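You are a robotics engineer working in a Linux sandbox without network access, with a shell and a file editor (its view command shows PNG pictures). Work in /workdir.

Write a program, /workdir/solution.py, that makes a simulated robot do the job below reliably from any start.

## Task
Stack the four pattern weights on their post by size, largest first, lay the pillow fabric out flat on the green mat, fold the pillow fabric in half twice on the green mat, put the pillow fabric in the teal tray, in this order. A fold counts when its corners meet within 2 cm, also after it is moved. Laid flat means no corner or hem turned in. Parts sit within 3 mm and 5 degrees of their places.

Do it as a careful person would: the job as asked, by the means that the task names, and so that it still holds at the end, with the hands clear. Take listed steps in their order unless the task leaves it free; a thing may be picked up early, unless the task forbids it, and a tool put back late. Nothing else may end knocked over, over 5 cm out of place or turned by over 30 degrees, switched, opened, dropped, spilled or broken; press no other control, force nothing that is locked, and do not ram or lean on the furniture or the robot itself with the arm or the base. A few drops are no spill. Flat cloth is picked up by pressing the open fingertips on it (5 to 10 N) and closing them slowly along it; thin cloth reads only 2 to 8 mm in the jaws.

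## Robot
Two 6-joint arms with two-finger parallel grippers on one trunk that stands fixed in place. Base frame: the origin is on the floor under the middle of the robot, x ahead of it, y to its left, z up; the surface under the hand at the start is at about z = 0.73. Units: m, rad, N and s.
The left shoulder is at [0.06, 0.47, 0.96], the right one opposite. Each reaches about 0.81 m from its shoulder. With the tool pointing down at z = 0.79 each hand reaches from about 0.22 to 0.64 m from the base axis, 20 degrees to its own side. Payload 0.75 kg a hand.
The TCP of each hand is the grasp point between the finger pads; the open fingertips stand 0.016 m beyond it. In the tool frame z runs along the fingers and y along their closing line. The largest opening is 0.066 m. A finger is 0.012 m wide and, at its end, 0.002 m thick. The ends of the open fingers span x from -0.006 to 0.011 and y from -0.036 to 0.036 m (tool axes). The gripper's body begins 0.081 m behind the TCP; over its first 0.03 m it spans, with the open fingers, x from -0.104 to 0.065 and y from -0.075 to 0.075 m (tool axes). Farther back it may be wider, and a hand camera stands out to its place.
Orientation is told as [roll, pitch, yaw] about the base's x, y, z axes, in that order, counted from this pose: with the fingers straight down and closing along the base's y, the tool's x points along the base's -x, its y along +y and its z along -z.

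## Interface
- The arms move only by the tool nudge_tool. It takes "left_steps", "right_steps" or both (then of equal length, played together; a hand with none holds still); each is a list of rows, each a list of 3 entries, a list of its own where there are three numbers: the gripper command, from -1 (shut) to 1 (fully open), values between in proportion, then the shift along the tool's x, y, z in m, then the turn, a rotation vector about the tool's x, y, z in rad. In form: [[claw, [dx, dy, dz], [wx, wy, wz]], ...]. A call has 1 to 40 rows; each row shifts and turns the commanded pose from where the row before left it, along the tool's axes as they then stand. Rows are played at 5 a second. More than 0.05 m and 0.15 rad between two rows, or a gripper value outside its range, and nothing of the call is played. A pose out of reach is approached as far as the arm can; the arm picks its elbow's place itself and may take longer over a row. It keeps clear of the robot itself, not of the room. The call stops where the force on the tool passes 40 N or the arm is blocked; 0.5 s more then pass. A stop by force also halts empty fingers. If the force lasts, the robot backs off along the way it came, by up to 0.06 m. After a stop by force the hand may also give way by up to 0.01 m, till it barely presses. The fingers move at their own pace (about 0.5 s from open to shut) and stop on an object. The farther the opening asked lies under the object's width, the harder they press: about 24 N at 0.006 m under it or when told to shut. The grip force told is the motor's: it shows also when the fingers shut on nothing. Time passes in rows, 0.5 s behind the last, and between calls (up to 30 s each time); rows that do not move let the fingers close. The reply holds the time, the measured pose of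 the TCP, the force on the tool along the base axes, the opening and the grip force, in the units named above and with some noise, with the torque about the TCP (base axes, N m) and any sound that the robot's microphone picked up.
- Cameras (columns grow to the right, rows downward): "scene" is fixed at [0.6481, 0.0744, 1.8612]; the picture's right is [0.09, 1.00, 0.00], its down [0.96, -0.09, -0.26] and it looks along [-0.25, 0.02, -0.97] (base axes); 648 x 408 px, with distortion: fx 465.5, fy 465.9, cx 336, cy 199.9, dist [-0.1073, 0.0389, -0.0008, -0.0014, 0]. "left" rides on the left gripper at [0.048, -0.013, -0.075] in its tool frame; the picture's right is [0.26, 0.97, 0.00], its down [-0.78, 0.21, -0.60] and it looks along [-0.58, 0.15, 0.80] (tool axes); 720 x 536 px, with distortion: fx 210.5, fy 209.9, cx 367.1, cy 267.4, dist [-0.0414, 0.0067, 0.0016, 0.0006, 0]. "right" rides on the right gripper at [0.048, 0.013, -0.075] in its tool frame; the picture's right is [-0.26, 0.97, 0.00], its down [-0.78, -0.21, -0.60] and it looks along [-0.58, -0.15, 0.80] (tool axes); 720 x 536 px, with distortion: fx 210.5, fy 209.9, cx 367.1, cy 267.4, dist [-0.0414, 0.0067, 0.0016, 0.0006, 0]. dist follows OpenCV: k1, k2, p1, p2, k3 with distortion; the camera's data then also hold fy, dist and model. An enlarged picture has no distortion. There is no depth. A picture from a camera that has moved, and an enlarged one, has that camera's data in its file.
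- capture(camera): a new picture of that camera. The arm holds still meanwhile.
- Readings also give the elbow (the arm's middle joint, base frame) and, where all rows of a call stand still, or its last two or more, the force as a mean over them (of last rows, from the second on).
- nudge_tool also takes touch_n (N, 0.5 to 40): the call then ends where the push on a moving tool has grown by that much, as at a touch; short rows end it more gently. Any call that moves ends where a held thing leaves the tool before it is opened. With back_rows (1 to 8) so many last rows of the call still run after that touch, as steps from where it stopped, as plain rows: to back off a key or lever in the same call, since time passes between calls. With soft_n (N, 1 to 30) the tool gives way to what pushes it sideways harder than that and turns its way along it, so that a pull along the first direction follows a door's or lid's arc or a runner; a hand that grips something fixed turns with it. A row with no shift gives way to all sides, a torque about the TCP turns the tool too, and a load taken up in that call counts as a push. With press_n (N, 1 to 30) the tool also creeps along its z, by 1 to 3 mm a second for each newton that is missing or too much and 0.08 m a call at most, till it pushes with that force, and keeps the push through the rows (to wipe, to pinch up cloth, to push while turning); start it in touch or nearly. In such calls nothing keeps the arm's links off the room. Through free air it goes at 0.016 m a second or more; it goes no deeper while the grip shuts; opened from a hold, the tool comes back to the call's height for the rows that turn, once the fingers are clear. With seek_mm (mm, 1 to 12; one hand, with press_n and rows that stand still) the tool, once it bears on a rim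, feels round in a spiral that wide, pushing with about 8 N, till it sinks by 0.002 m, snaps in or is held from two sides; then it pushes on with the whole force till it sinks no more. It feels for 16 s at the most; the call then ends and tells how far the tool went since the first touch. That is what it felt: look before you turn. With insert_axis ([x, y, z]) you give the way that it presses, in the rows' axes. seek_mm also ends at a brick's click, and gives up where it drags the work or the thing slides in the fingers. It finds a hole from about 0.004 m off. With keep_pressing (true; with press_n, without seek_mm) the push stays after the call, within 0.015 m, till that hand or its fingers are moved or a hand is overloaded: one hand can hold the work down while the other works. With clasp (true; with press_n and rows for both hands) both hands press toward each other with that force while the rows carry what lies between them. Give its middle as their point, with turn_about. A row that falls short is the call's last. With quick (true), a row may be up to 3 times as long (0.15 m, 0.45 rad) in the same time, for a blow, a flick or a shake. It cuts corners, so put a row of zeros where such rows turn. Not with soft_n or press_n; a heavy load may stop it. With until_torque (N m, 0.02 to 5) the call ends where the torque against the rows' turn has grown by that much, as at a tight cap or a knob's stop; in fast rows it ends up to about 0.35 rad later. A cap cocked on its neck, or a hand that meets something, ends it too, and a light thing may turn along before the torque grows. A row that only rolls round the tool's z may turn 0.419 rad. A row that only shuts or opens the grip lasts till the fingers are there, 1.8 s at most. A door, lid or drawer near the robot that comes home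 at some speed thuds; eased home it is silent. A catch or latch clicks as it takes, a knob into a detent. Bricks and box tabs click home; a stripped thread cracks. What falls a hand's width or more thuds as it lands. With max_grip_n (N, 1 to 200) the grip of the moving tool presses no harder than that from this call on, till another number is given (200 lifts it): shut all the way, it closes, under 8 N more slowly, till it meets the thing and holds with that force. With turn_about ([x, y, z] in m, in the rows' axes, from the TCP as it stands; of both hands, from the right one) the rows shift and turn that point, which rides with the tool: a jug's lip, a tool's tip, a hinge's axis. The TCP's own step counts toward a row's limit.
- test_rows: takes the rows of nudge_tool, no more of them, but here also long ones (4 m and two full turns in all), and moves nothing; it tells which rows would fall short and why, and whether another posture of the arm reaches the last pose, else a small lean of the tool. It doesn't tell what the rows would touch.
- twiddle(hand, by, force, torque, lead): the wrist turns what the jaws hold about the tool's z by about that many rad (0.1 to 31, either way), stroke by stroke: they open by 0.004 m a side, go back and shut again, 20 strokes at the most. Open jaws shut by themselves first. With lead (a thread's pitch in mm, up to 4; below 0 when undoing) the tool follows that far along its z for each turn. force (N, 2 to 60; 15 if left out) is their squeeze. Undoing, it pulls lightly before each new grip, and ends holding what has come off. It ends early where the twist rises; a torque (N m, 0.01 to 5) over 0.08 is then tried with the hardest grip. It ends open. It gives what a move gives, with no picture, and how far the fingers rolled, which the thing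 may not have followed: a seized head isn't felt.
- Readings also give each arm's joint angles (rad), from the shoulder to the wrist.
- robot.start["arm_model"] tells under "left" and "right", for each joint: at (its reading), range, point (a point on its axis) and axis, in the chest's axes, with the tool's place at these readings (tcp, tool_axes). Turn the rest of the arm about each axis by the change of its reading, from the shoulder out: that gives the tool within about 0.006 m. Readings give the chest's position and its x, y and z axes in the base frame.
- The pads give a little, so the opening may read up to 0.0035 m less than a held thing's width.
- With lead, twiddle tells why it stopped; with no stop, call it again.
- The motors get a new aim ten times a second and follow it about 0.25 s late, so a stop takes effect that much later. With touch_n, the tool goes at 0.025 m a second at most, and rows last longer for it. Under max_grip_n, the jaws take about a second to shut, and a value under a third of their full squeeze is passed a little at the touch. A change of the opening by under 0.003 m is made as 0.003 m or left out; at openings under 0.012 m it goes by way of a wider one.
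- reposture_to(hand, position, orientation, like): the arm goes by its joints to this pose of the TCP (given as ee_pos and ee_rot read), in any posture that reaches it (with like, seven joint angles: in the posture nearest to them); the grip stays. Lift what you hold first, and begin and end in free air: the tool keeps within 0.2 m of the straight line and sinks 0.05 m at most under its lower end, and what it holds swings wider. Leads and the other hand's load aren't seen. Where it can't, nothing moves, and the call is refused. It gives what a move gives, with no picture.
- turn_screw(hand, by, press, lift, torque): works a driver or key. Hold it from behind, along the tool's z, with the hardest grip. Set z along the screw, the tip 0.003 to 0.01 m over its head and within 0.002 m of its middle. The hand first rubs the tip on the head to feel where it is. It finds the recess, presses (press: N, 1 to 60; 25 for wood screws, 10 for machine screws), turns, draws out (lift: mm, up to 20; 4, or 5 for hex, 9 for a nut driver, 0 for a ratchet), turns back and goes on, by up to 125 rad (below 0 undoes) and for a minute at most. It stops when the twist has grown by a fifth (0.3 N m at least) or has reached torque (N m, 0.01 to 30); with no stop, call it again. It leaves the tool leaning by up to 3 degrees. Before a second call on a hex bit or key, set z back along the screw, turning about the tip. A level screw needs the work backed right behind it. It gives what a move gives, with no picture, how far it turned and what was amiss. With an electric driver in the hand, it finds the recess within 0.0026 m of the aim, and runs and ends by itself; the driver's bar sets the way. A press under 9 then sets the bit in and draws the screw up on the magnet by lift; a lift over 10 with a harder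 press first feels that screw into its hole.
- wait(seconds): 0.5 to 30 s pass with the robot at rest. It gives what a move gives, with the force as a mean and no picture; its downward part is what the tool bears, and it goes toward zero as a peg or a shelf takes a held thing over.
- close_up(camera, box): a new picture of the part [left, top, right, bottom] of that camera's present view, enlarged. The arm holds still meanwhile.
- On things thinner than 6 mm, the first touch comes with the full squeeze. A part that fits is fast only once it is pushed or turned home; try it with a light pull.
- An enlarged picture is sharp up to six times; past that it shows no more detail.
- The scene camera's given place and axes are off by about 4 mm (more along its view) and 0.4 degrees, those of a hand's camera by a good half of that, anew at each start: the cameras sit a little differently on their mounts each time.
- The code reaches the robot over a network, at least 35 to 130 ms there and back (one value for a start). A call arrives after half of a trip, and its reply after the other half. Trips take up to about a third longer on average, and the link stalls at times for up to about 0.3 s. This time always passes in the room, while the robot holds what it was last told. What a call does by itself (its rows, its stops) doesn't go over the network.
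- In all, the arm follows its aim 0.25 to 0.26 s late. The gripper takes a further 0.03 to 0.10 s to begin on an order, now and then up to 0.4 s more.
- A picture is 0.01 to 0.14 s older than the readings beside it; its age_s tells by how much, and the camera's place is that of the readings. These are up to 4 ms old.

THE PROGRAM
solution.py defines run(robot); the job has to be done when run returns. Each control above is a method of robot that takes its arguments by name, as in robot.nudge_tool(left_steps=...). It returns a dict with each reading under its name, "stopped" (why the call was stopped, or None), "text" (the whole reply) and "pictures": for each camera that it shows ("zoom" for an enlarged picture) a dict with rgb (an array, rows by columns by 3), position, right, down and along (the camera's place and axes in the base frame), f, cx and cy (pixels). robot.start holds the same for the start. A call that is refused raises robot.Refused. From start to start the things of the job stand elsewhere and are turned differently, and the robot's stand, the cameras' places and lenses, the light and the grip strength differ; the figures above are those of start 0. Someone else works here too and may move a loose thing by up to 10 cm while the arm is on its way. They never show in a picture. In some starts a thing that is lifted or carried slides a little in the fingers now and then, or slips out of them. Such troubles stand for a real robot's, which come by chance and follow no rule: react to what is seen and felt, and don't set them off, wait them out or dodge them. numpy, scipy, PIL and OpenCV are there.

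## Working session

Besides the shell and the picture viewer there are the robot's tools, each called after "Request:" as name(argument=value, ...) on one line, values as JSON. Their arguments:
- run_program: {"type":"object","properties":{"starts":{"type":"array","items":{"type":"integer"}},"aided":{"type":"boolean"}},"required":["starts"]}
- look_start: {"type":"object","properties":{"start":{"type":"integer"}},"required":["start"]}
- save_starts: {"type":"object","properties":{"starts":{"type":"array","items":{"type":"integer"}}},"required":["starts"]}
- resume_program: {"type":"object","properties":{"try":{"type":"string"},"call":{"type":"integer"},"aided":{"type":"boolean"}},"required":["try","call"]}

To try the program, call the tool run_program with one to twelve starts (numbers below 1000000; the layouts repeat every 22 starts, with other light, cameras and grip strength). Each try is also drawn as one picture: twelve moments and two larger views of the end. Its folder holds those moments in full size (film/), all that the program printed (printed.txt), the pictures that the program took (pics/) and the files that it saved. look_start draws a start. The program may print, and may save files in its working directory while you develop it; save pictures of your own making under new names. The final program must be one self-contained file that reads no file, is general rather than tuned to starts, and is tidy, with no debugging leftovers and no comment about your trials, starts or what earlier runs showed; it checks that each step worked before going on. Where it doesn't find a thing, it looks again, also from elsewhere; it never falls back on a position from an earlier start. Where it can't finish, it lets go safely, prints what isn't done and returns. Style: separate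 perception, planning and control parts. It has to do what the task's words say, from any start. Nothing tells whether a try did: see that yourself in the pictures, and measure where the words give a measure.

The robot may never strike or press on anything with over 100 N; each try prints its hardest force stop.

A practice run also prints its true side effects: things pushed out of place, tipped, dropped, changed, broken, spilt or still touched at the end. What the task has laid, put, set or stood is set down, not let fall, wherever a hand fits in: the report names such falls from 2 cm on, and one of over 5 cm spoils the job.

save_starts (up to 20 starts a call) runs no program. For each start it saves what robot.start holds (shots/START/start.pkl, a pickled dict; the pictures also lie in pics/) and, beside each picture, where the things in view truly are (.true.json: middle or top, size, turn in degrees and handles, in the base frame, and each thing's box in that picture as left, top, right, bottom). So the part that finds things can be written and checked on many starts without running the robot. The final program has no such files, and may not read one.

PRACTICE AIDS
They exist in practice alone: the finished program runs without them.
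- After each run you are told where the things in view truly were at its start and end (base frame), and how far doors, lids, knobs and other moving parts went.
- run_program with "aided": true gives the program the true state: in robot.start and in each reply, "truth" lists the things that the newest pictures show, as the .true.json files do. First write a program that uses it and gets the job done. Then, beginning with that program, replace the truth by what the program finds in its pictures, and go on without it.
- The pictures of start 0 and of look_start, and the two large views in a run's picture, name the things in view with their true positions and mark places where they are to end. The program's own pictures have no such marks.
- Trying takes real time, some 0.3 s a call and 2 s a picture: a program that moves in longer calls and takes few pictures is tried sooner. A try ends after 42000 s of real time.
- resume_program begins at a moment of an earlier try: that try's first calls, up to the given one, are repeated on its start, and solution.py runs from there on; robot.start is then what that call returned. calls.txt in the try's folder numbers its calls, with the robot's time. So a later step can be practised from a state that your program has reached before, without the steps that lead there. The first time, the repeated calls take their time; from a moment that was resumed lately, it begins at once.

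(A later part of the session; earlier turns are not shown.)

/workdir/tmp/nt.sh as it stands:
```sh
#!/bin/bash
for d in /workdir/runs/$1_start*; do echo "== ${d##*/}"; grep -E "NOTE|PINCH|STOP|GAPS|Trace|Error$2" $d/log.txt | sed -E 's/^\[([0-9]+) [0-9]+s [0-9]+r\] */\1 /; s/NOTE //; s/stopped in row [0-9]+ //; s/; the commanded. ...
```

```bash
cd /workdir && for d in runs/093_start*; do echo "== ${d##*/}"; grep -E "NOTE|STOP|Trace|Error" $d/log.txt | grep -vE "NOTE tip|NOTE -?[0-9]+$" | sed -E 's/^\[([0-9]+) [0-9]+s [0-9]+r\] */\1 /; s/NOTE //; s/stopped in row [0-9]+ //; s/; the commanded.*//; s/the held thing left the tool/LT/' | cut -c1-150 | tr '\n' '|'; echo; done
```

```text
== 093_start0
62 stack 0.4 0.73|84 stack 0.6 0.78|106 stack 1.0 0.68|120 back|126 stack 6.8 0.43|143 back|149 stack 6.7 0.42|174 stack 1.1 0.79|174 W ['[-1,0,21]', '[0,0,35]', '[-1,0,49]', '[0,1,63]']|219 l1:363 r0:27 c1:1|231 dis 0 c3:3 c2:2|245 xooo 19 27|245 rub 0 True|259 xooo 25 18|259 relay 1|267 STOP (right hand): LT|280 STOP (left hand): LT|289 dis 0 c0:1 c1:2|301 oooo 11 -6|301 stretch 1 3|313 oooo 11 -4|313 relay -1|333 dis 0 c3:2 c2:1|344 xooo 10 14|344 rub 0 True|358 oooo 18 0|358 stretch 1 3|371 oooo 13 -1|371 FLAT 469 1 -1.0|371 P swing=1 t1=0 bl=0.002 br=-0.002 inset=0.025|390 STOP (right hand): LT|392 pre[2,-28,29][14,-31,1]|396 [1,-28,30][18,-31,2]|397 [-27,-31,6][4,-32,4]|403 FOLD[-28,-31,6][4,-32,4]|403 size 13.0 34.0 1.087|416 SW[-35,23,7][-32,-9,3]|435 STOP (left hand): LT|450 [48,[-15,29,17],[4,-6,43],[1,-14,1],[10,-8,33]]|452 [73,[-12,30,0],[-34,-8,1],[40,-12,1],[6,-10,3]]|458 FOLD[74,[-14,29,1],[-34,-8,1],[40,-12,1],[7,-10,4]]|458 size 46.0 7.0 1.267|458 MISHAP the fabric's corners do not meet|532 l3:469 r0:37 c2:10|547 dis 204 c1:106 c2:84|611 l3:525 r0:27 c2:19|626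 dis 198 c1:86 c2:51|629 FAILED time|
== 093_start1
62 stack 1.3 0.75|84 stack 0.9 0.80|106 stack 1.1 0.72|128 stack 1.1 0.79|128 W ['[0,0,21]', '[-1,0,35]', '[-1,-1,49]', '[-1,0,63]']|173 l1:389 r0:41 c1:2|180 STOP (left hand): LT|190 dis 124 c3:78 c2:1|202 xxoo 9 -5|202 relay -1|208 STOP (right hand): LT|218 STOP (left hand): LT|228 dis 0 c3:2 c2:1|240 oooo 12 16|240 stretch 1 3|252 oooo 15 14|252 stretch 0 3|263 oooo 9 14|263 FLAT 321 1 -1.0|263 P swing=0 t1=0.002 bl=0.002 br=0.002 inset=0.014|283 [-95,-267,1][21,50,-28]|284 STOP (right hand): LT|285 [-2,-287,1][25,78,7]|293 FOLD[0,-288,1][25,78,6]|293 size 16.0 -47.0 0.585|293 MISHAP the fabric's corners do not meet|302 STOP (right hand): LT|303 STOP (right hand): LT|332 l0:28 r3:449 c3:1|340 STOP (right hand): LT|350 dis 347 c3:114 c1:4|387 no corner l1:492 r2:38|399 MISHAP no corner of the fabric hangs free|479 l0:19 r1:356 c1:5|492 dis 60 c2:17 c3:2|504 oxox 23 -14|504 relay 1|513 STOP (right hand): LT|527 STOP (left hand): LT|536 dis 67 c1:3 c0:8|547 oooo 19 39|547 relay 1|566 STOP (left hand): LT|576 dis 0 c1:3 c0:2|587 oxoo 15 27|587 rub 1 True|601 oooo 11 30|601 stretch 0 2|614 oooo 10 23|614 FLAT 829 -1 1.0|614 P swing=0 t1=0.002 bl=0.005 br=-0.002 inset=0.014|634 STOP (left hand): LT|636 [21,15,0][-3,19,-8]|639 [6,21,0][28,24,-3]|645 FOLD[6,21,0][27,24,-5]|645 size 4.0 27.0 1.006|658 SW[21,-3,0][28,-22,-7]|679 [65,[22,-17,38],[6,-6,49],[-17,24,5],[-10,-1,36]]|680 [59,[14,-14,2],[21,-2,4],[-35,18,3],[1,-2,1]]|686 FOLD[59,[13,-15,1],[21,-3,4],[-34,20,5],[1,-1,1]]|686 size 24.0 21.0 1.14|702 FOLD[54,[10,-13,8],[19,-7,9],[-29,16,19],[-1,5,9]]|702 size 28.0 14.0 1.132|702 in -3|702 DONE 983|
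== 093_start10
62 stack 0.6 0.75|84 stack 0.8 0.80|106 stack 1.2 0.70|120 back|126 stack 6.9 0.42|143 back|149 stack 7.6 0.43|166 back|172 stack 6.3 0.44|197 stack 0.3 0.77|197 W ['[-1,-1,21]', '[0,0,35]', '[-1,-1,49]', '[0,0,63]']|233 l1:359 r0:31 c1:2|245 dis 0 c3:3 c2:4|257 oooo 14 23|257 stretch 1 3|269 oooo 7 22|269 FLAT 326 1 -1.0|269 P swing=0 t1=0 bl=-0.002 br=-0.002 inset=0.014|289 [20,-31,28][27,-37,7]|290 [-26,-36,2][3,-36,2]|296 FOLD[-25,-37,0][4,-36,2]|296 size 9.0 37.0 1.073|309 SW[-39,21,2][-36,-9,1]|315 STOP (right hand): LT|331 [68,[-21,10,2],[-17,-4,38],[8,-6,8],[30,0,47]]|333 [43,[16,19,1],[-19,-6,1],[17,-6,1],[-14,-6,3]]|339 FOLD[38,[12,17,1],[-18,-7,1],[18,-4,1],[-12,-5,3]]|339 size 12.0 10.0 1.053|354 FOLD[33,[9,12,5],[-15,-10,5],[10,-4,26],[-3,2,9]]|354 size 16.0 15.0 1.092|354 in -2|426 l0:512 r2:146 c0:42|437 STOP (left hand): LT|443 dis 234 c1:114 c3:110|489 no corner l0:471 r2:22|532 no corner l0:25 r1:431|557 l3:419 r2:38 c3:2|571 dis 30 c2:37 c0:21|574 MISHAP the fabric shows no long hem|583 FAILED time|
== 093_start11
54 back|60 stack 10.1 0.16|77 back|83 stack 10.2 0.17|108 stack 0.9 0.72|122 back|128 stack 4.1 0.52|153 stack 0.7 0.79|175 stack 1.6 0.70|197 stack 0.8 0.82|197 W ['[0,-1,21]', '[-1,1,35]', '[0,-1,49]', '[0,-1,63]']|278 l1:357 r0:20 c1:2|286 STOP (left hand): LT|295 dis 0 c3:1 c2:3|307 xooo 13 21|307 rub 0 True|321 xooo 16 21|321 relay 1|329 STOP (right hand): LT|347 dis 60 c0:1 c1:2|360 oooo 11 -4|360 stretch 1 3|372 oooo 10 0|372 FLAT 460 1 -1.0|372 P swing=1 t1=0.002 bl=-0.002 br=0.002 inset=0.025|404 STOP (right hand): LT|406 pre[-14,13,-8][-5,10,-5]|410 [-22,16,-7][-7,14,-6]|411 [4,12,-6][3,10,0]|417 FOLD[3,13,-5][3,10,-1]|417 size 12.0 14.0 1.025|429 SW[14,-2,-4][10,-1,-1]|449 [64,[20,-11,24],[12,-3,57],[-8,-9,35],[-26,24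,12]]|450 [53,[17,-9,1],[-4,-10,3],[-22,-12,2],[9,31,0]]|456 FOLD[53,[18,-8,1],[-4,-10,4],[-22,-12,2],[8,31,1]]|456 size 10.0 22.0 1.072|471 FOLD[56,[15,-8,9],[-3,-2,10],[-22,-17,16],[10,28,4]]|471 size 12.0 17.0 1.077|471 in 3|471 DONE 647|
== 093_start2
62 stack 0.6 0.74|84 stack 0.6 0.82|106 stack 1.1 0.69|128 stack 0.8 0.82|128 W ['[0,-1,21]', '[0,-1,35]', '[0,-1,49]', '[0,1,63]']|164 l1:390 r0:37 c1:3|178 dis 0 c3:2 c2:3|190 oooo 19 9|190 stretch 1 3|203 oooo 11 -1|203 FLAT 243 1 -1.0|203 P swing=0 t1=0 bl=0.005 br=0.005 inset=0.025|221 STOP (right hand): LT|224 [-18,5,-7][-8,-11,2]|227 [1,5,-1][-7,5,0]|233 FOLD[1,5,-1][-7,4,0]|233 size 8.0 20.0 1.025|246 SW[6,-2,-1][4,7,0]|254 STOP (right hand): LT|282 [39,[2,-9,13],[5,-6,32],[1,-7,24],[-9,23,9]]|283 [42,[10,-8,1],[-6,-14,2],[-10,-6,1],[4,28,1]]|289 FOLD[42,[10,-9,1],[-6,-13,2],[-9,-5,1],[5,28,1]]|289 size 21.0 20.0 1.11|305 FOLD[42,[9,-4,5],[0,-3,6],[-10,-17,5],[2,24,5]]|305 size 16.0 18.0 1.128|305 in -7|314 STOP (left hand): LT|361 no corner l1:533 r3:15|404 l1:25 r0:422 c0:2|418 dis 60 c3:2 c2:12|431 ooxx 15 24|431 relay -1|446 STOP (left hand): LT|453 STOP (right hand): LT|456 dis 40 c3:3 c2:24|470 ooxo 12 -49|470 relay -1|491 dis 0 c3:2 c2:2|503 oooo 10 17|503 stretch 1 3|516 oooo 10 6|516 FLAT 698 1 -1.0|516 P swing=0 t1=0 bl=-0.002 br=0.002 inset=0.014|534 STOP (left hand): LT|536 STOP (right hand): LT|538 [-11,17,-13][-31,10,1]|541 [4,16,-15][-10,9,0]|547 FOLD[4,16,-15][-10,9,0]|547 size 8.0 15.0 1.031|559 SW[16,-2,-15][7,13,0]|567 STOP (left hand): LT|591 STOP (right hand): LT|605 STOP (right hand): LT|617 STOP (right hand): LT|624 MISHAP the jaws get no clean hold of all layers|635 FAILED time|
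== 093_start3
62 stack 0.0 0.75|84 stack 0.8 0.82|106 stack 0.7 0.70|128 stack 0.5 0.83|128 W ['[0,0,21]', '[0,1,35]', '[0,0,49]', '[0,0,63]']|164 l1:358 r0:26 c1:2|177 dis 0 c3:2 c2:3|189 oooo 16 7|189 stretch 1 3|202 oooo 11 4|202 FLAT 246 1 -1.0|202 P swing=1 t1=0.002 bl=0.005 br=0.005 inset=0.025|214 STOP None|214 MISHAP a hand was stopped on its way|220 oooo 13 -8|220 relay -1|240 dis 0 c3:1 c2:3|252 oooo 10 15|252 stretch 1 3|263 oooo 10 18|263 FLAT 329 1 -1.0|263 P swing=0 t1=0 bl=-0.002 br=-0.002 inset=0.014|275 STOP None|275 MISHAP a hand was stopped on its way|281 oooo 11 -9|281 relay -1|301 dis 0 c3:1 c2:4|313 oooo 7 15|313 stretch 1 3|326 oooo 10 14|326 FLAT 415 1 -1.0|326 P swing=0 t1=0 bl=0.002 br=-0.002 inset=0.014|337 STOP None|337 MISHAP a hand was stopped on its way|343 oooo 15 -9|343 stretch 0 3|354 oooo 8 -8|354 relay -1|367 STOP (left hand): LT|377 dis 0 c3:2 c2:4|388 oooo 7 19|388 stretch 1 3|399 oooo 10 18|399 FLAT 511 1 -1.0|399 P swing=1 t1=0.002 bl=0.002 br=-0.002 inset=0.014|410 MISHAP a crease is out of reach|414 oooo 14 -10|414 stretch 0 3|427 oooo 9 -9|427 relay -1|450 dis 188 c1:66 c2:169|450 MISHAP a corner has slipped out|487 MISHAP no corner of the fabric hangs free|539 no corner l1:469 r0:28|591 l2:20 r3:430 c3:2|599 STOP (right hand): LT|607 STOP (right hand): LT|610 dis 30 c0:27 c2:19|614 FAILED time|
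== 093_start4
62 stack 0.7 0.76|79 back|85 stack 3.8 0.52|110 stack 1.0 0.83|132 stack 0.7 0.72|154 stack 1.2 0.82|154 W ['[-1,-1,21]', '[-1,0,35]', '[-1,-1,49]', '[-1,1,63]']|205 l1:360 r0:23 c1:2|219 dis 30 c3:13 c2:3|231 xxoo 11 2|231 rub 0 True|245 oxoo 23 7|245 rub 1 True|259 oooo 14 -4|259 stretch 1 3|270 oooo 13 -10|270 relay -1|290 dis 0 c3:2 c2:2|302 oooo 7 -2|302 stretch 1 3|315 oooo 9 -2|315 FLAT 396 1 -1.0|315 P swing=1 t1=0.002 bl=0.002 br=0.002 inset=0.025|334 STOP (right hand): LT|336 STOP None|336 MISHAP a hand was stopped on its way|351 STOP (left hand): LT|407 no corner l3:516 r2:30|432 no corner l0:23 r1:477|466 no corner l0:517 r2:27|533 l0:23 r1:425 c1:3|547 dis 0 c2:2 c3:1|559 oooo 11 17|559 stretch 0 2|572 oooo 10 22|572 FLAT 755 -1 1.0|572 P swing=1 t1=0.002 bl=0.005 br=-0.002 inset=0.025|591 STOP None|591 MISHAP a hand was stopped on its way|609 FAILED time|
== 093_start5
62 stack 0.6 0.76|84 stack 0.7 0.83|106 stack 1.0 0.70|128 stack 1.0 0.83|128 W ['[-1,0,21]', '[-1,0,35]', '[-1,0,49]', '[-1,0,63]']|164 l1:358 r0:23 c1:3|171 STOP (left hand): LT|181 dis 0 c3:2 c2:3|193 xoox 14 20|193 rub 0 True|207 ooox 15 18|207 rub 3 True|220 oooo 22 19|220 stretch 1 3|233 oooo 15 11|233 FLAT 281 1 -1.0|233 P swing=0 t1=0.002 bl=0.002 br=0.002 inset=0.025|245 STOP None|245 MISHAP a hand was stopped on its way|246 REFUSED Refused: it found no way there; nothing moved|251 oooo 16 -8|251 stretch 0 3|262 oooo 12 -7|262 relay -1|282 dis 0 c3:3 c2:3|295 oooo 10 15|295 stretch 1 3|308 oooo 10 11|308 FLAT 384 1 -1.0|308 P swing=1 t1=0.002 bl=0.002 br=0.002 inset=0.014|327 STOP (right hand): LT|329 STOP None|329 MISHAP a hand was stopped on its way|330 REFUSED Refused: it found no way there; nothing moved|380 no corner l3:33 r1:459|419 MISHAP no corner of the fabric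 hangs free|433 STOP (left hand): LT|489 l0:381 r1:23 c0:1|503 dis 60 c1:50 c3:4|567 l3:398 r2:17 c3:2|582 dis 30 c1:14 c0:2|595 xxoo 6 20|595 rub 0 True|610 oxoo 7 13|610 rub 1 True|623 oxoo 12 -15|623 FAILED time|
== 093_start6
62 stack 0.7 0.78|84 stack 0.6 0.84|106 stack 0.5 0.72|128 stack 0.7 0.83|128 W ['[-1,-1,21]', '[0,0,35]', '[0,-1,49]', '[1,-1,63]']|164 no corner l1:404 r0:24|198 l2:30 r3:420 c3:2|205 STOP (right hand): LT|214 dis 60 c0:12 c1:30|227 xxxx 21 16|227 relay -1|233 STOP (right hand): LT|251 dis 60 c0:12 c1:0|263 oxoo 8 15|263 rub 1 True|277 oxoo 13 20|277 relay -1|283 STOP (right hand): LT|301 dis 0 c0:2 c1:0|313 oooo 8 14|313 stretch 0 2|326 oooo 11 25|326 stretch 0 3|337 oooo 13 26|337 FLAT 414 -1 1.0|337 P swing=1 t1=0 bl=-0.002 br=0.002 inset=0.014|349 STOP None|349 MISHAP a hand was stopped on its way|355 oooo 12 -15|355 relay -1|360 STOP (right hand): LT|379 dis 0 c0:2 c1:1|391 oooo 7 -3|391 stretch 0 2|403 oooo 8 -2|403 stretch 0 3|416 oooo 9 -2|416 FLAT 513 -1 1.0|416 P swing=1 t1=0 bl=0.002 br=0.005 inset=0.025|427 STOP None|427 MISHAP a hand was stopped on its way|429 REFUSED Refused: it found no way there; nothing moved|433 oooo 7 -20|433 relay -1|439 STOP (right hand): LT|457 dis 0 c0:2 c1:1|469 oooo 7 1|469 FLAT 580 -1 1.0|469 P swing=0 t1=0 bl=-0.002 br=0.002 inset=0.025|486 STOP (left hand): LT|488 STOP None|488 MISHAP a hand was stopped on its way|540 l0:427 r1:23 c0:2|555 dis 30 c2:2 c3:3|567 oxxo 35 -59|567 relay -1|573 STOP (right hand): LT|592 dis 44 c2:2 c3:3|594 STOP (left hand): LT|606 xxxo 32 -60|606 relay -1|621 STOP (left hand): LT|631 dis 60 c2:86 c3:2|642 oxxo 32 -58|642 FAILED time|
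== 093_start7
48 STOP (right hand): LT|55 stack 10.3 0.17|80 stack 1.0 0.72|102 stack 0.6 0.79|124 stack 1.2 0.69|146 stack 1.1 0.80|146 W ['[0,0,21]', '[-1,1,35]', '[-1,0,49]', '[-1,1,63]']|201 no corner l1:378 r0:39|270 MISHAP no corner of the fabric hangs free|292 MISHAP no corner of the fabric hangs free|344 l3:480 r0:23 c3:1|356 dis 380 c1:16 c2:71|420 l2:32 r3:410 c3:1|434 dis 60 c0:1 c1:21|446 ooxx 6 -7|446 rub 2 True|461 ooxo 10 17|461 relay -1|481 dis 30 c0:1 c1:14|492 ooxo 9 -9|492 rub 2 True|506 ooxo 7 17|506 relay -1|527 dis 30 c0:2 c1:11|539 xoxo 12 5|539 rub 0 True|553 ooxo 11 -2|553 rub 2 True|566 oooo 9 15|566 stretch 1 3|579 ooxo 9 -3|579 relay -1|601 dis 60 c0:22 c1:8|612 oxoo 6 13|612 rub 1 True|626 oxoo 12 15|626 FAILED time|
== 093_start8
62 stack 0.7 0.78|84 stack 1.0 0.84|92 STOP (right hand): LT|99 stack 6.4 0.48|124 stack 0.5 0.72|146 stack 0.7 0.84|146 W ['[-1,-1,21]', '[-1,0,35]', '[0,0,49]', '[0,-1,63]']|183 l1:370 r0:21 c1:2|194 STOP (left hand): LT|200 dis 0 c3:3 c2:2|213 oooo 16 15|213 stretch 1 3|226 oooo 12 11|226 FLAT 272 1 -1.0|226 P swing=1 t1=0 bl=-0.002 br=0.005 inset=0.025|245 STOP (left hand): LT|248 pre[-9,14,-15][-20,14,-5]|253 [-17,13,-14][-19,13,-6]|254 [4,13,-1][0,14,0]|260 FOLD[5,12,-1][-1,13,0]|260 size 8.0 20.0 1.02|272 SW[13,-3,-1][13,3,0]|281 [57,[10,-20,31],[11,-9,52],[-13,5,17],[-9,24,10]]|282 [51,[2,-22,1],[-17,-14,2],[2,8,1],[14,27,1]]|288 FOLD[49,[2,-22,1],[-14,-12,2],[1,8,1],[12,26,1]]|288 size 11.0 29.0 1.086|303 FOLD[51,[2,-19,5],[-14,-11,6],[-1,-2,5],[12,32,5]]|303 size 19.0 28.0 1.092|303 in 3|375 l3:508 r2:85 c3:88|390 dis 111 c3:3 c0:3|391 STOP (left hand): LT|421 l1:446 r3:23 c2:45|433 STOP (left hand): LT|436 dis 207 c0:161 c1:0|493 no corner l1:426 r0:35|533 l2:23 r3:429 c3:15|547 dis 60 c0:16 c2:86|550 MISHAP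 the fabric shows no long hem|621 no corner l2:20 r0:520|621 FAILED time|
== 093_start9
62 stack 1.1 0.78|79 back|80 STOP (right hand): LT|87 stack 3.8 0.49|117 FAILED a pattern weight does not go on the post|
```

```bash
cd /workdir && ls tmp | head -80 | tr '\n' ' '; echo; ls runs | sed 's/_start.*//' | uniq -c | awk '{printf "%s:%s ", $2, $1}'; echo; for i in 02 03 04 05 06; do for d in runs/${i}?_start*; do n=$(grep -cE "NOTE (F1|F2|FOLD|fold)" $d/log.txt 2>/dev/null); if [ "${n:-0}" -gt 0 ]; then echo "${d##*/} $(grep -E "NOTE (F1|F2|FOLD|fold)" $d/log.txt | sed -E 's/^\[[^]]*\] *NOTE //' | cut -c1-70 | head -3 | tr '\n' '|')"; fi; done; done | head -90
```

```text
a.png ag.py b.png bl.py bl2.py cc.py ed1.py ed2.py ed3.py ed4.py ed5.py ed6.py flat.py fp.py g1.py g2.py h1.py h2.py heap.npy heap.py hv.py hw.py jaw.py kfit.py log.txt m0.png m1.png m1.py m2.py mock.py mvs.py names.py nt.sh p1.py r9.py reg.pkl shape.py src_014 src_018 src_023 src_024 src_025 src_026 src_027 src_028b src_036 src_042 src_047 src_060 src_080 src_092 st.py t1.py t2.py t3.py t4.py t5.py trk.py uc.py v.py v1.py v2.py v3.py 
003:1 004:1 005:3 006:6 007:6 008:8 009:1 010:1 011:1 012:1 013:8 014:12 015:12 016:12 017:12 018:12 019:1 020:1 021:1 022:1 023:6 024:12 025:12 026:12 027:12 028:12 029:1 030:1 031:12 032:1 033:1 034:1 035:1 036:1 037:1 038:1 039:1 040:1 041:1 042:1 043:1 044:1 045:1 046:1 047:1 048:1 049:1 050:1 051:1 052:1 053:1 054:1 055:1 056:1 057:1 058:1 059:1 060:1 061:1 062:1 063:1 064:1 065:1 066:1 067:1 068:1 069:12 070:1 071:1 072:1 073:1 074:1 075:1 076:1 077:1 078:1 079:1 080:1 081:1 082:1 083:1 084:1 085:1 086:1 087:1 088:1 089:1 090:1 091:1 092:1 093:12 
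024_start8 F1[[16,7,5],[1,18,11]]|F2[37,[-1,20,5],[14,-14,9],[-4,5,19]]|
025_start7 F1[[-9,-15,1],[-11,-15,4]]|
027_start16 F1[[7,8,4],[-14,-11,22]]|
028_start13 F1[[-4,11,3],[12,-15,2]]|F2[40,[-4,6,3],[16,-3,13],[13,33,20]]|
028_start16 F1[[23,-11,1],[40,-19,2]]|F2[45,[-23,4,2],[-20,30,7],[19,17,13]]|
028_start7 F1[[5,-3,2],[12,-20,6]]|F2[36,[-4,0,3],[9,13,18],[6,26,26]]|
028_start8 F1[[-8,2,3],[12,-13,2]]|F2[25,[-7,0,5],[-18,16,8],[2,7,15]]|
030_start8 F1[[-8,2,3],[12,-13,2]]|F2[58,[1,-26,2],[12,-18,4],[45,10,17]]|
031_start0 F1[[2,-10,2],[3,-26,2]]|F2[109,[3,-27,2],[62,-90,5],[40,-78,23]]|
031_start10 F1[[5,-18,3],[14,-26,5]]|F2[[49,-18,46],[164,-214,17]]|
031_start18 F1[[-3,-4,2],[5,-31,2]]|F2[191,[6,191,1],[7,163,2],[49,108,18]]|
031_start3 F1[[-3,2,2],[1,21,6]]|F2[101,[2,17,4],[12,33,5],[46,-63,7]]|
031_start4 F1[[-1,-11,3],[7,-25,2]]|F1[[-1,5,5],[2,-2,1]]|F2[25,[3,-3,1],[5,-3,4],[10,-7,23]]|
031_start5 F1[[-10,-6,8],[12,-9,2]]|F2[30,[9,-10,2],[20,-18,15],[13,0,22]]|
031_start7 F1[[3,-12,1],[22,-6,2]]|F2[94,[14,-15,3],[-4,-27,23],[28,-85,31]]|
032_start8 F1[[-8,2,3],[12,-13,2]]|
033_start8 F1[[-8,2,3],[12,-13,2]]|
035_start8 F1[[-8,2,3],[12,-13,2]]|F2[64,[-10,13,1],[4,41,19],[1,61,21]]|
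036_start8 F1[[-8,2,3],[12,-13,2]]|F2[75,[11,-12,2],[41,56,14],[26,14,28]]|
037_start8 F1[[-8,2,3],[12,-13,2]]|F2[25,[-3,-16,2],[8,1,11],[-8,-19,14]]|
038_start8 F1[[-8,2,3],[12,-13,2]]|F2[34,[19,-3,1],[11,-16,2],[-10,-13,17]]|
039_start8 F1[[-1,-18,2],[2,20,1]]|F2[44,[32,-17,1],[-7,-33,1],[19,3,1]]|
040_start8 F1[[3,-15,2],[5,13,1]]|F2[56,[-52,23,1],[-34,31,1],[-3,9,2]]|
041_start8 F2[87,[60,-45,1],[-13,3,1],[12,-18,2]]|
042_start8 F2[21,[-9,-5,1],[-4,13,1],[-17,13,5]]|
043_start8 F1[[1,-14,2],[3,10,1]]|F2[[-88,-87,3],[-7,21,2]]|
044_start8 F2[27,[-25,-2,1],[-21,-13,2],[-26,-9,5]]|
045_start8 F2[20,[-20,-1,1],[-15,10,2],[-17,-10,3]]|
046_start8 F2[32,[-16,4,5],[16,4,1],[14,2,1],[-13,-10,2]]|
047_start8 F2[54,[-16,0,3],[36,16,2],[-10,-8,1],[-11,-8,1]]|
048_start8 F2[29,[-2,6,2],[-2,-6,5],[16,-2,3],[-12,4,9]]|
061_start8 F1[[-1,9,1],[17,-9,12]]|F2[195,[90,64,1],[0,-84,1],[-8,-72,1],[-82,92,1]]|
062_start8 F2[39,[16,-13,1],[2,-8,2],[-4,10,1],[-14,12,2]]|
063_start8 F2[29,[10,-15,1],[-2,0,5],[-6,4,1],[-3,12,2]]|
064_start8 F2[20,[12,-4,1],[-2,-2,3],[-6,-2,1],[-4,7,2]]|
066_start8 FOLD[[-1,9,1],[-5,-10,2]]|FOLD[19,[6,-6,1],[-12,-2,3],[0,0,1],[5,8,1]]|FOLD[40,[10,4,5],[-3,14,7],[-13,-25,5],[6,8,5]]|
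069_start2 FOLD[[-12,11,10],[1,-9,1]]|FOLD[45,[25,5,3],[-1,0,5],[-16,-15,1],[-7,10,3]]|FOLD[48,[16,4,5],[-5,6,9],[-21,-13,32],[11,2,5]]|
069_start7 FOLD[[0,16,1],[-2,-14,2]]|FOLD[40,[12,-9,1],[-18,-5,2],[-8,-4,1],[14,18,1]]|FOLD[44,[11,-8,5],[-13,-3,10],[-13,-12,16],[14,22,5]]|
069_start9 FOLD[[-4,11,1],[-2,-9,2]]|FOLD[34,[8,-10,3],[-18,-6,2],[0,0,1],[10,16,1]]|FOLD[41,[10,-5,8],[-10,-1,8],[-10,-12,23],[10,19,5]]|
```

```bash
cd /workdir && cat src/50_rig.py src/55_hands.py; sed -n 1,45p src/00_head.py
```

```text
# ========================================================================= control

class Rig:
    """The robot, moved by true fingertip poses and seen through calibrated cameras."""

    ROWS_A_SECOND = 5
    ROWS_A_CALL = 40
    # Friction leaves each joint about this far behind its command (rad), and weight this far beyond.
    LAG = np.array([0.003, 0.010, 0.008, 0.002, 0.003, 0.004])
    DROOP = np.array([0.0, 0.010, 0.008, 0.0, 0.0, 0.0])

    def __init__(self, robot):
        self.robot = robot
        self.reading = start = robot.start
        chest = Pose(np.array(start["chest position"]), np.array(start["chest axes"]).T)
        self.arms = {hand: ArmModel(start["arm_model"][hand], chest) for hand in HANDS}
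        self.cameras = {name: View(start["pictures"][name]) for name in ("scene", *HANDS)}
        self.scene = self.cameras["scene"]
        self.command = {hand: self.read_pose(hand) for hand in HANDS}
        self.aim = {hand: self.angles(hand) for hand in HANDS}
        self.lead = {hand: np.zeros(6) for hand in HANDS}
        self.jaws = {hand: FULL_OPENING for hand in HANDS}
        self.adrift = set(HANDS)
        for hand, arm in self.arms.items():
            tool, camera = self.read_pose(hand), self.cameras[hand].pose
            arm.mount = Pose((camera.point - tool.point) @ tool.axes - FINGERTIP, tool.axes.T @ camera.axes)

    # ---- readings

    def read_pose(self, hand):
        axes = Rotation.from_euler("xyz", self.reading[hand + "_ee_rot"]).as_matrix() @ TOOL_DOWN
        return Pose(np.array(self.reading[hand + "_ee_pos"]), axes)

    def angles(self, hand):
        """The joint angles, refined by the pose reading, which has more digits."""
        arm = self.arms[hand]
        told = np.array(self.reading[hand + "_joint angles"])[arm.JOINTS]
        refined, miss = arm.solve(self.read_pose(hand), told, arm.read_pose, ease=0.0)
        return refined if miss < 3e-4 else told

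    def tip(self, hand):
        return self.arms[hand].tip_pose(self.angles(hand))

    def goal(self, hand):
        """The fingertip pose last asked for."""
        return self.arms[hand].tip_pose(self.aim[hand])

    def miss(self, hand):
        return np.clip(self.goal(hand).point - self.tip(hand).point, -0.006, 0.006)

    def opening(self, hand):
        return self.reading[hand + "_opening"]

    def holds(self, hand):
        return self.jaws[hand] < self.opening(hand) - 0.0012

    def push(self, hand):
        """How hard the hand bears down."""
        return self.reading[hand + "_wrist_force"][2]

    # ---- cameras

    def view(self, camera, around):
        """A camera's whole picture, or an enlarged one of the part around some points."""
        if around is None:
            view = View(self.robot.capture(camera=camera)["pictures"][camera])
        else:
            box = self.cameras[camera].box_around(around)
            view = View(self.robot.close_up(camera=camera, box=box)["pictures"]["zoom"])
        view.pose = self.cameras[camera].pose
        return view

    def hand_view(self, hand, around=None):
        self.cameras[hand].pose = self.arms[hand].camera_pose(self.angles(hand))
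        return self.view(hand, around)

    def scene_view(self, around=None):
        return self.view("scene", around)

    # ---- motion

    def move(self, paths, speed=0.2, jaws=None, rest=0, **options):
        """Lead the fingertips of one or both hands through poses, in step; False if stopped on the way."""
        arms = [self.arms[hand] for hand in paths]
        rows = [np.array([self.aim[hand] for hand in paths])]
        for goals in zip(*([path] if isinstance(path, Pose) else path for path in paths.values())):
            rows.extend(plan_leg(arms, rows[-1], goals, speed / self.ROWS_A_SECOND))
        return self.follow(dict(zip(paths, np.swapaxes(rows[1:] + rows[-1:] * rest, 0, 1))), jaws, **options)

    def steer(self, hand, pose, speed=0.06):
        """Move to a pose, aiming past it by as much as the hand has missed its last goal."""
        return self.move({hand: Pose(pose.point + self.miss(hand), pose.axes)}, speed)

    def set_jaws(self, jaws, rows=1, rest=0, **options):
        """Open or shut the jaws, evenly over some rows, with the arms still."""
        return self.play({hand: [self.command[hand]] * (rows + rest) for hand in jaws}, jaws, rows, **options)

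    def follow(self, tracks, jaws=None, **options):
        """Play joint tracks, commanding each joint ahead of its aim by what friction holds it back."""
        for hand in sorted(self.adrift.intersection(tracks)):
            if self.goal(hand).point[2] > TABLE_Z + 0.025:
                self.anchor(hand, self.aim[hand])
        commands = {hand: [] for hand in tracks}
        for hand, track in tracks.items():
            for angles in track:
                self.lead[hand] = np.clip(self.lead[hand] + 3 * (angles - self.aim[hand]), -self.LAG, self.LAG)
                self.aim[hand] = angles
                commands[hand].append(self.arms[hand].read_pose(angles + self.lead[hand] - self.DROOP))
        return self.play(commands, jaws or {}, **options)

    def swing(self, hand, pose):
        """Go to a pose in free air by the joints: rows cannot lead the wrist through its straight posture."""
        if not self.anchor(hand, self.arms[hand].solve(pose, self.aim[hand] * [1, 1, 1, 0, 1, 0])[0]):
            raise Mishap("an arm cannot take its posture")

    def anchor(self, hand, angles):
        """Set an arm's command outright. Rows are relative to it, and it is unknown at first and after a stop."""
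        pose = self.arms[hand].read_pose(angles - self.DROOP)
        orientation = Rotation.from_matrix(pose.axes @ TOOL_DOWN).as_euler("xyz")
        try:
            self.reading = self.robot.reposture_to(hand=hand, position=pose.point.tolist(),
                                                   orientation=orientation.tolist(),
                                                   like=np.insert(angles, 2, 0.0).tolist())
        except self.robot.Refused:
            log('NOTE REFUSED', traceback.format_exc()[-200:].strip().splitlines()[-1])  #dev
            return False
        self.command[hand], self.aim[hand] = pose, angles
        self.adrift.discard(hand)
        return True

    def play(self, commands, jaws, jaw_rows=None, **options):
        """Go through commanded TCP poses; False if stopped by force or by the end of the reach.

        Soft things that settle in the jaws also end a call, so the rest is then played on."""
        total = len(next(iter(commands.values())))
        widths = {hand: np.interp(np.arange(total) + 1, [0, jaw_rows or total],
                                  [self.jaws[hand], jaws.get(hand, self.jaws[hand])]) for hand in commands}
        self.jaws.update(jaws)
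        done = 0
        while done < total:
            rows, origins = self.rows_for(commands, widths, done)
            self.reading = self.robot.nudge_tool(**rows, **options)
            if not self.reading["stopped"] and "out of reach" not in self.reading["text"]:
                done = origins[-1] + 1
                continue
            log('STOP', self.reading["stopped"])  #dev
            self.adrift.update(HANDS)
            settled = re.search(r"row (\d+).*left the tool", self.reading["text"])
            for hand in commands if settled else HANDS:
                self.command[hand] = self.arms[hand].read_pose(self.angles(hand) - self.DROOP)
            if not settled:
                for hand in HANDS:
                    self.aim[hand], self.lead[hand] = self.angles(hand), np.zeros(6)
                return False
            done = origins[min(int(settled[1]), len(origins)) - 1]
        return True

    def rows_for(self, commands, widths, first):
        """The rows of one call, from a given pose on, and the pose that each row leads toward."""
        rows, origins = {hand + "_steps": [] for hand in commands}, []
        for index in range(first, len(next(iter(commands.values())))):
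            legs = {hand: (self.command[hand], poses[index]) for hand, poses in commands.items()}
            parts = 1 + int(max(max(length(end.point - begin.point) / 0.0495,
                                    length(turn_vector(begin.axes.T @ end.axes)) / 0.149)
                                for begin, end in legs.values()))
            if len(origins) + parts > self.ROWS_A_CALL:
                break
            origins += [index] * parts
            for (hand, leg), part in product(legs.items(), range(1, parts + 1)):
                last, pose = self.command[hand], blend(*leg, part / parts)
                rows[hand + "_steps"].append([float(np.clip(2 * widths[hand][index] / FULL_OPENING - 1, -1, 1)),
                                              ((pose.point - last.point) @ last.axes).round(7).tolist(),
                                              turn_vector(last.axes.T @ pose.axes).round(7).tolist()])
                self.command[hand] = pose
        return rows, origins


def travel(rig, poses, opening=None, rest=0):
    """Go over everything on the table to above the given poses."""
    paths = {}
    for hand, pose in poses.items():
        paths[hand] = [end if end.point[2] > TABLE_Z + TRAVEL_HEIGHT else Pose(above(end.point, TRAVEL_HEIGHT), end.axes)
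                       for end in (rig.goal(hand), pose)]
    return rig.move(paths, speed=0.23, jaws=None if opening is None else dict.fromkeys(poses, opening), rest=rest)


def carry(rig, table, facings, stations, speed=0.2, rest=0):
    """Lead the hands that hold the fabric through stations."""
    if not rig.move(plan_carry(rig.arms, table, facings, stations), speed, rest=rest):
        raise Mishap("a hand was stopped on its way")


def press_down(rig, poses, push=PINCH_PUSH):
    """Set the fingertips of one or both hands down with a push; False if they are stopped on the way.

    The soft arms creep aside under the push, and are led back."""
    if max(rig.goal(hand).point[2] - pose.point[2] for hand, pose in poses.items()) > 0.025:
        rig.move({hand: raised(pose, 0.012) for hand, pose in poses.items()})
    aims = {hand: Pose(pose.point + rig.miss(hand) - push / 5000 * UP, pose.axes) for hand, pose in poses.items()}
    for stiffness in (3000, 1500, 1200, 1200):
        arrived = rig.move(aims, speed=0.06)
        where(rig, *aims)  #dev
        aims = {hand: raised(shifted(aim, (poses[hand].point - rig.tip(hand).point)[:2]), (rig.push(hand) - push) / stiffness)
                for hand, aim in aims.items() if not push - 3 < rig.push(hand) < push + 6}
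        if not (arrived and aims):
            break
    return arrived


def sweep(rig, ends, opening):
    """Draw fingertips that bear on the fabric along the table to their ends."""
    for _ in range(2):
        rig.move({hand: shifted(rig.goal(hand), end - rig.tip(hand).point[:2]) for hand, end in ends.items()},
                 speed=0.04, jaws=dict.fromkeys(ends, opening))
        where(rig)  #dev
    [rig.hand_view(h) for h in ends if KEEP.get('peek')]  #dev


def lift_off(rig, hands):
    rig.move({hand: Pose(rig.tip(hand).point + 0.07 * UP, rig.goal(hand).axes) for hand in hands}, speed=0.15)


def gather(rig, hand, pose):
    """Take hold of the uppermost fold of a heap: a bunch of folds would tangle in the jaws."""
    for height in np.arange(0.031, 0.0, -0.008):
        rig.set_jaws({hand: HEAP_BITE.opening})
        rig.move({hand: raised(pose, height)}, speed=0.12)
        where(rig, hand); rig.hand_view(hand)  #dev
        rig.set_jaws({hand: AIR_GRIP}, rows=4)
        log('PINCHED', hand, rig.opening(hand))  #dev
        if rig.opening(hand) > 0.0015:
            break
    rig.move({hand: raised(pose, height + 0.03)}, speed=0.1)
    rig.hand_view(hand)  #dev


def pinch(rig, hand, pose):
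    """Gather a pleat of the uppermost layer between the fingertips; tells where they were set down."""
    press_down(rig, {hand: pose})
    grip = rig.tip(hand)
    rig.set_jaws({hand: FABRIC_GRIP})
    rig.move({hand: raised(pose, 0.035)}, speed=0.1)
    log('PINCHED', hand, rig.opening(hand)); rig.hand_view(hand)  #dev
    return grip


def let_go(rig, hands, opening):
    """Open the jaws and draw the fingers straight up."""
    rig.set_jaws(dict.fromkeys(hands, opening))
    lift_off(rig, hands)


def unpinch(rig, table, grips, corners):
    """Set the held corners of a hem down in their places.

    The hands come down toward each other, so that the loose ends trail out behind them and are not
    turned under. The opening fingers then draw the pleats out flat."""
    across = unit(corners["left"].place - corners["right"].place)
    ends = {hand: plan_release(rig.arms[hand], table, grips[hand], corners[hand]) for hand in HANDS}
    rig.move({hand: raised(shifted(end, -0.008 * SIDE[hand] * across), 0.02) for hand, end in ends.items()}, speed=0.12)
    pleats = {hand: end for hand, end in ends.items() if grips[hand] is not HANGING_GRIP}
    press_down(rig, {hand: shifted(end, -0.034 * SIDE[hand] * across) for hand, end in pleats.items()})
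    for hand, end in pleats.items():
        sweep(rig, {hand: end.point[:2] + 0.003 * SIDE[hand] * across}, PLEAT_WIDTH)
    lift_off(rig, pleats)
    for hand in set(ends) - set(pleats):
        rig.move({hand: raised(ends[hand], 0.004)}, speed=0.1)
        let_go(rig, [hand], FULL_OPENING)


def unscoop(rig, hands, outward, opening):
    """Let go of a crease by drawing the outer fingers away, so that it falls outward."""
    poses = {hand: rig.goal(hand) for hand in hands}
    rig.move({hand: Pose(point + np.copysign(opening / 2, axes[:2, 1] @ outward) * axes[:, 1], axes)
              for hand, (point, axes) in poses.items()}, 0.04, dict.fromkeys(hands, opening))
    lift_off(rig, hands)


def swivel(rig, paths):
    """Turn folded fabric on the mat under the fingertips."""
    starts = {hand: path[0] for hand, path in paths.items()}
    travel(rig, starts, STROKING_JAWS)
    press_down(rig, starts, 12.0)
    rig.move({hand: [Pose(pose.point + rig.goal(hand).point - path[0].point, pose.axes) for pose in path[1:]]
              for hand, path in paths.items()}, speed=0.06)
    where(rig)  #dev
    lift_off(rig, paths)
    rig.move({hand: shifted(rig.goal(hand), -0.08 * rig.arms[hand].outward(path[-1].point)) for hand, path in paths.items()})


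def rub(rig, hand, shift, starts):
    """Hold the fabric down with one hand, and let the other one's fingertips slide lightly over it."""
    if travel(rig, starts, STROKING_JAWS):
        press_down(rig, {OTHER[hand]: starts[OTHER[hand]]}, 16.0)
        press_down(rig, {hand: starts[hand]}, 5.0)
        rig.move({hand: shifted(rig.goal(hand), shift)}, speed=0.04)
        lift_off(rig, HANDS)


def stroke(rig, table, strokes, push=PINCH_PUSH):
    """Shift the fabric under the fingertips of one or both hands; a stroke tells a place and a shift."""
    plans = {hand: plan_stroke(rig.arms[hand], table, *path) for hand, path in strokes.items()}
    poses = {hand: pose for hand, (pose, _) in plans.items()}
    if max(cost for _, cost in plans.values()) < 10 and travel(rig, poses, STROKING_JAWS):
        press_down(rig, poses, push)
        sweep(rig, {hand: rig.tip(hand).point[:2] + shift for hand, (_, shift) in strokes.items()}, STROKING_JAWS)
        lift_off(rig, strokes)


"""Stack the pattern weights on their post, then spread, fold and put away the pillow fabric.

Parts, in order: geometry, perception (pictures to places), planning (places to
hand poses), control (hand poses to robot calls) and the job that ties them up.

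All places are told in the base frame as pinned to the cutting mat: its inch grid
is the target against which the scene camera and both arms are calibrated.
"""
import re
from collections import namedtuple
from itertools import product

import cv2
import numpy as np
from scipy import ndimage
from scipy.interpolate import interp1d
from scipy.optimize import least_squares
from scipy.spatial.transform import Rotation

STEPS = ("stack the weights on their post", "lay the fabric out flat", "fold it in half twice", "put it in the teal tray")
FABRIC_ROUNDS = 8
HANDS = ("left", "right")
OTHER = {"left": "right", "right": "left"}
SIDE = {"left": 1.0, "right": -1.0}
TABLE_Z = 0.73
GRID_PITCH = 0.0254
MAT_SIZE = np.array([0.42, 0.52])
FULL_OPENING = 0.066
FINGERTIP = np.array([0.003, 0.0, 0.0155])  # from the TCP, in tool axes
FABRIC_SIZE = np.array([0.31, 0.435])
WEIGHT_DIAMETERS = (0.058, 0.050, 0.042, 0.034)
WEIGHT_THICKNESS = 0.014
WEIGHT_HOLE = 0.011
WEIGHT_UNDER_TIPS = 0.0025  # how far a held weight stands out below the fingertips
POST_BASE_DIAMETER = 0.09
POST_BASE_HEIGHT = 0.012
POST_HEIGHT = 0.084
TRAVEL_HEIGHT = 0.125
PINCH_PUSH = 9.0
FABRIC_GRIP = 0.002  # the opening that holds the fabric without creasing it for good
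AIR_GRIP = 0.0008  # the opening that holds a single corner
FOUR_PLIES = 0.0029  # the least that the jaws then read with four plies between them
STROKING_JAWS = 0.006
PLEAT_WIDTH = 0.048  # how much of a hem a pinch gathers
HEM_SPAN = 0.35  # between two hands that hold a long hem taut by its gathered ends
```

```bash
cd /workdir && cat src/35_reach.py; cat tmp/hv.py; for i in 46 47; do echo "--- e$i"; cat e$i.py | cut -c1-220 | head -30; done
```

```text
def hand_shape(opening):
    """Points on the outside of a hand, from the point between its fingertips, in tool axes."""
    halves = [(0.005 + 0.38 * back, opening / 2 + 0.002 + 0.42 * back, back) for back in np.linspace(0, 0.063, 8)]
    halves += [(0.022, 0.076, 0.09), (0.022, 0.05, 0.09), (0.0, 0.076, 0.09), (0.035, 0.035, 0.19)]
    points = [(a * x, b * y, -back) for x, y, back in halves for a, b in product((-1, 1), repeat=2)]
    camera_and_mount = [(0.04, 0.089), (0.06, 0.089), (-0.075, 0.122), (-0.105, 0.11), (-0.118, 0.135)]
    return np.array(points + [(x, y, -back) for x, back in camera_and_mount for y in (-0.024, 0, 0.024)])


def clearance(obstacles, points, inside=None):
    """How far points lie from the nearest obstacle; the one given as `inside` is hollow."""
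    least = np.full(points.shape[:-1], 1.0)
    for obstacle in obstacles:
        aside = obstacle.outline.depth(points) * (1 if obstacle is inside else -1)
        least = np.minimum(least, np.maximum(aside, points[..., 2] - TABLE_Z - obstacle.height))
    return least


def hand_pose(arm, point, facing=None, obstacles=(), opening=0.0, twist=0.0, level=False, inside=None, lean=(0, 0)):
    """The pose that gets the fingertips to a point clear of obstacles, as upright and as nearly
    facing a given way as can be; also what that costs, which is over 10 if it cannot be done.

    twist: how far the hand may be turned from that way.  level: both fingertips at one height.
    lean: the way that the fingers had best point, as long as their angle from upright."""
    outward = arm.outward(point)
    wanted = bearing(outward if facing is None else facing)
    leans = np.arange(-0.6, 1.5, 0.06)
    turns, ahead, aside = (part.ravel() for part in np.meshgrid(
        np.linspace(-twist, twist, 1 + 2 * int(twist / 0.1)), leans, [0.0] if level else np.linspace(-0.48, 0.48, 9)))
    toward = heading(wanted + turns) if level else outward[None]
    toward = toward * np.where(toward @ outward < 0, -1, 1)[:, None]
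    tilts = ahead[:, None] * toward[:, ::-1] * [1, -1] + aside[:, None] * toward
    axes = (Rotation.from_rotvec(np.c_[tilts, np.zeros(len(tilts))])
            * Rotation.from_rotvec((wanted + turns)[:, None] * UP)).as_matrix() @ TOOL_DOWN
    shape = hand_shape(opening)
    body = point + shape @ axes.transpose(0, 2, 1)
    over_table = (body[..., 2] - TABLE_Z)[:, shape[:, 2] < -0.05].min(1)
    gap = np.minimum(clearance(obstacles, body, inside).min(1), over_table)
    short = arm.overreach(point, axes)
    cost = (turns ** 2 + length(tilts + leftward(lean)) ** 2 + 6000 * np.maximum(0.018 - gap, 0) ** 2
            + 10 * (gap < 0) + (short > 0) * (20 + 1000 * short))
    best = np.argmin(cost)
    return Pose(np.asarray(point, float), axes[best]), cost[best]


def reaching(arm, point, facing=None):
    """An easy pose in free air."""
    return hand_pose(arm, point, facing)[0]


def side_pose(arm, point, back=0.0, aside=0.0, lean=1.4):
    """A nearly level hand in line with its arm, some way back from a point and swung aside about the shoulder."""
    outward = heading(bearing(arm.outward(point)) + aside)
    place = arm.shoulder[:2] + (length(point[:2] - arm.shoulder[:2]) - back) * outward
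    return Pose(np.r_[place, point[2]], hand_axes(outward, lean))


def facing_of(pose):
    """The way that a hand would face if it were stood upright."""
    return unit(leftward(-pose.axes[:2, 1]) - pose.axes[:2, 0])


def shifted(pose, shift):
    return Pose(pose.point + np.r_[shift, 0], pose.axes)


def raised(pose, height):
    return Pose(pose.point + height * UP, pose.axes)


import sys; sys.path.insert(0,'/workdir')
from ld import *
# hv.py NNN cols start:a-b,...  hand views (upright crop) and zoomed scene views, with true corners
ims=[];lab=[]; cols=int(sys.argv[2]); w=1920//cols; R=float(os.environ.get('R',0.13))
for a in sys.argv[3:]:
    *rr,s,ns=a.split(':'); sys.argv[1]=(rr or [sys.argv[1]])[0]; r=glob.glob(f'/workdir/runs/{sys.argv[1]}_start{s}')+glob.glob(f'/workdir/runs/{sys.argv[1]}_start{s}_*'); r=os.path.basename(r[0]); K=state(r)['keep']; V=views(r)
    for n in ns.split(','):
        a,b=map(int,(n.split('-')*2)[:2])
        for v in V:
            if not a<=v.n<=b or (not v.hand and v.focal[0]<560): continue
            f=v.truth.get('pillow fabric'); C=np.array(f['own_corners'])+K['off'] if f else []
            if v.hand:
                im=v.rgb.copy(); Q=[np.ravel(v.pixels(c)) for c in C]
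                if np.any(v.distortion): im=im[40:340,170:570]; Q=[q-[170,40] for q in Q]
                Q=[(np.array(im.shape[1::-1])-1-q)*w/im.shape[1] for q in Q]; im=cv2.resize(im[::-1,::-1],(w,w*im.shape[0]//im.shape[1]),interpolation=cv2.INTER_CUBIC)
            else:
                mid=hit_level(v.pose.point,v.rays(np.array([v.rgb.shape[1::-1]])/2))[0]; span=min(R*2,abs(v.pose.point[2]-.73)*v.rgb.shape[0]/2/v.focal[0]*1.15)
                t=TopView(v,mid,span,2*span/w); im=t.rgb[w//8:-w//8-1,:w].copy(); Q=[((hit_level(v.pose.point,(c-v.pose.point)[None])[0]-t.origin)/t.step)[::-1]-[0,w//8] for c in C]
            for k,(q,c) in enumerate(zip(Q,C)):
                q=tuple(int(x) for x in np.clip(q,-999,9999)); cv2.circle(im,q,2,(0,0,255),-1); cv2.putText(im,f'{k}',(q[0]+3,q[1]-2),0,0.45,(0,255,255),1,cv2.LINE_AA)
            ims.append(im); lab.append(f'{s}:{v.n} {(v.hand or " ")[0]}')
sheet(ims,cols,labels=lab)
--- e46
def main(robot):
    rig,table=resumed(robot); P.update(V); log('NOTE',str(V).replace("'",'').replace(' ','')); seen=look_at_fabric(rig,table)
    if V.get('stay'): globals()['slide_within_reach']=lambda r,t,s,k:s
    log('NOTE',true_slant()); seen=fold_twice(rig,table,seen,P['slant']*true_slant())
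    if V.get('tray'): put_in_tray(rig,table,seen)
--- e47
def main(robot):
    rig,table=resumed(robot); P.update(V); log('NOTE',str(V).replace("'",'').replace(' ','')); seen=look_at_fabric(rig,table); mat=table.mat
    far = "left" if seen.middle[1] > 0 else "right"; gaps()
    grips = plan_crease(rig.arms, table, seen, FIRST_FOLD, (SIDE[far], 0), {far: Hold(0.03, 0.0, V['far']), OTHER[far]: Hold(0.025, 0.5, V['near'])})
    fold_in_half(rig, table, FIRST_FOLD, grips, Rectangle(mat.place((-0.165, 0.0)) * [1, 0.5], None, 0.0))
```

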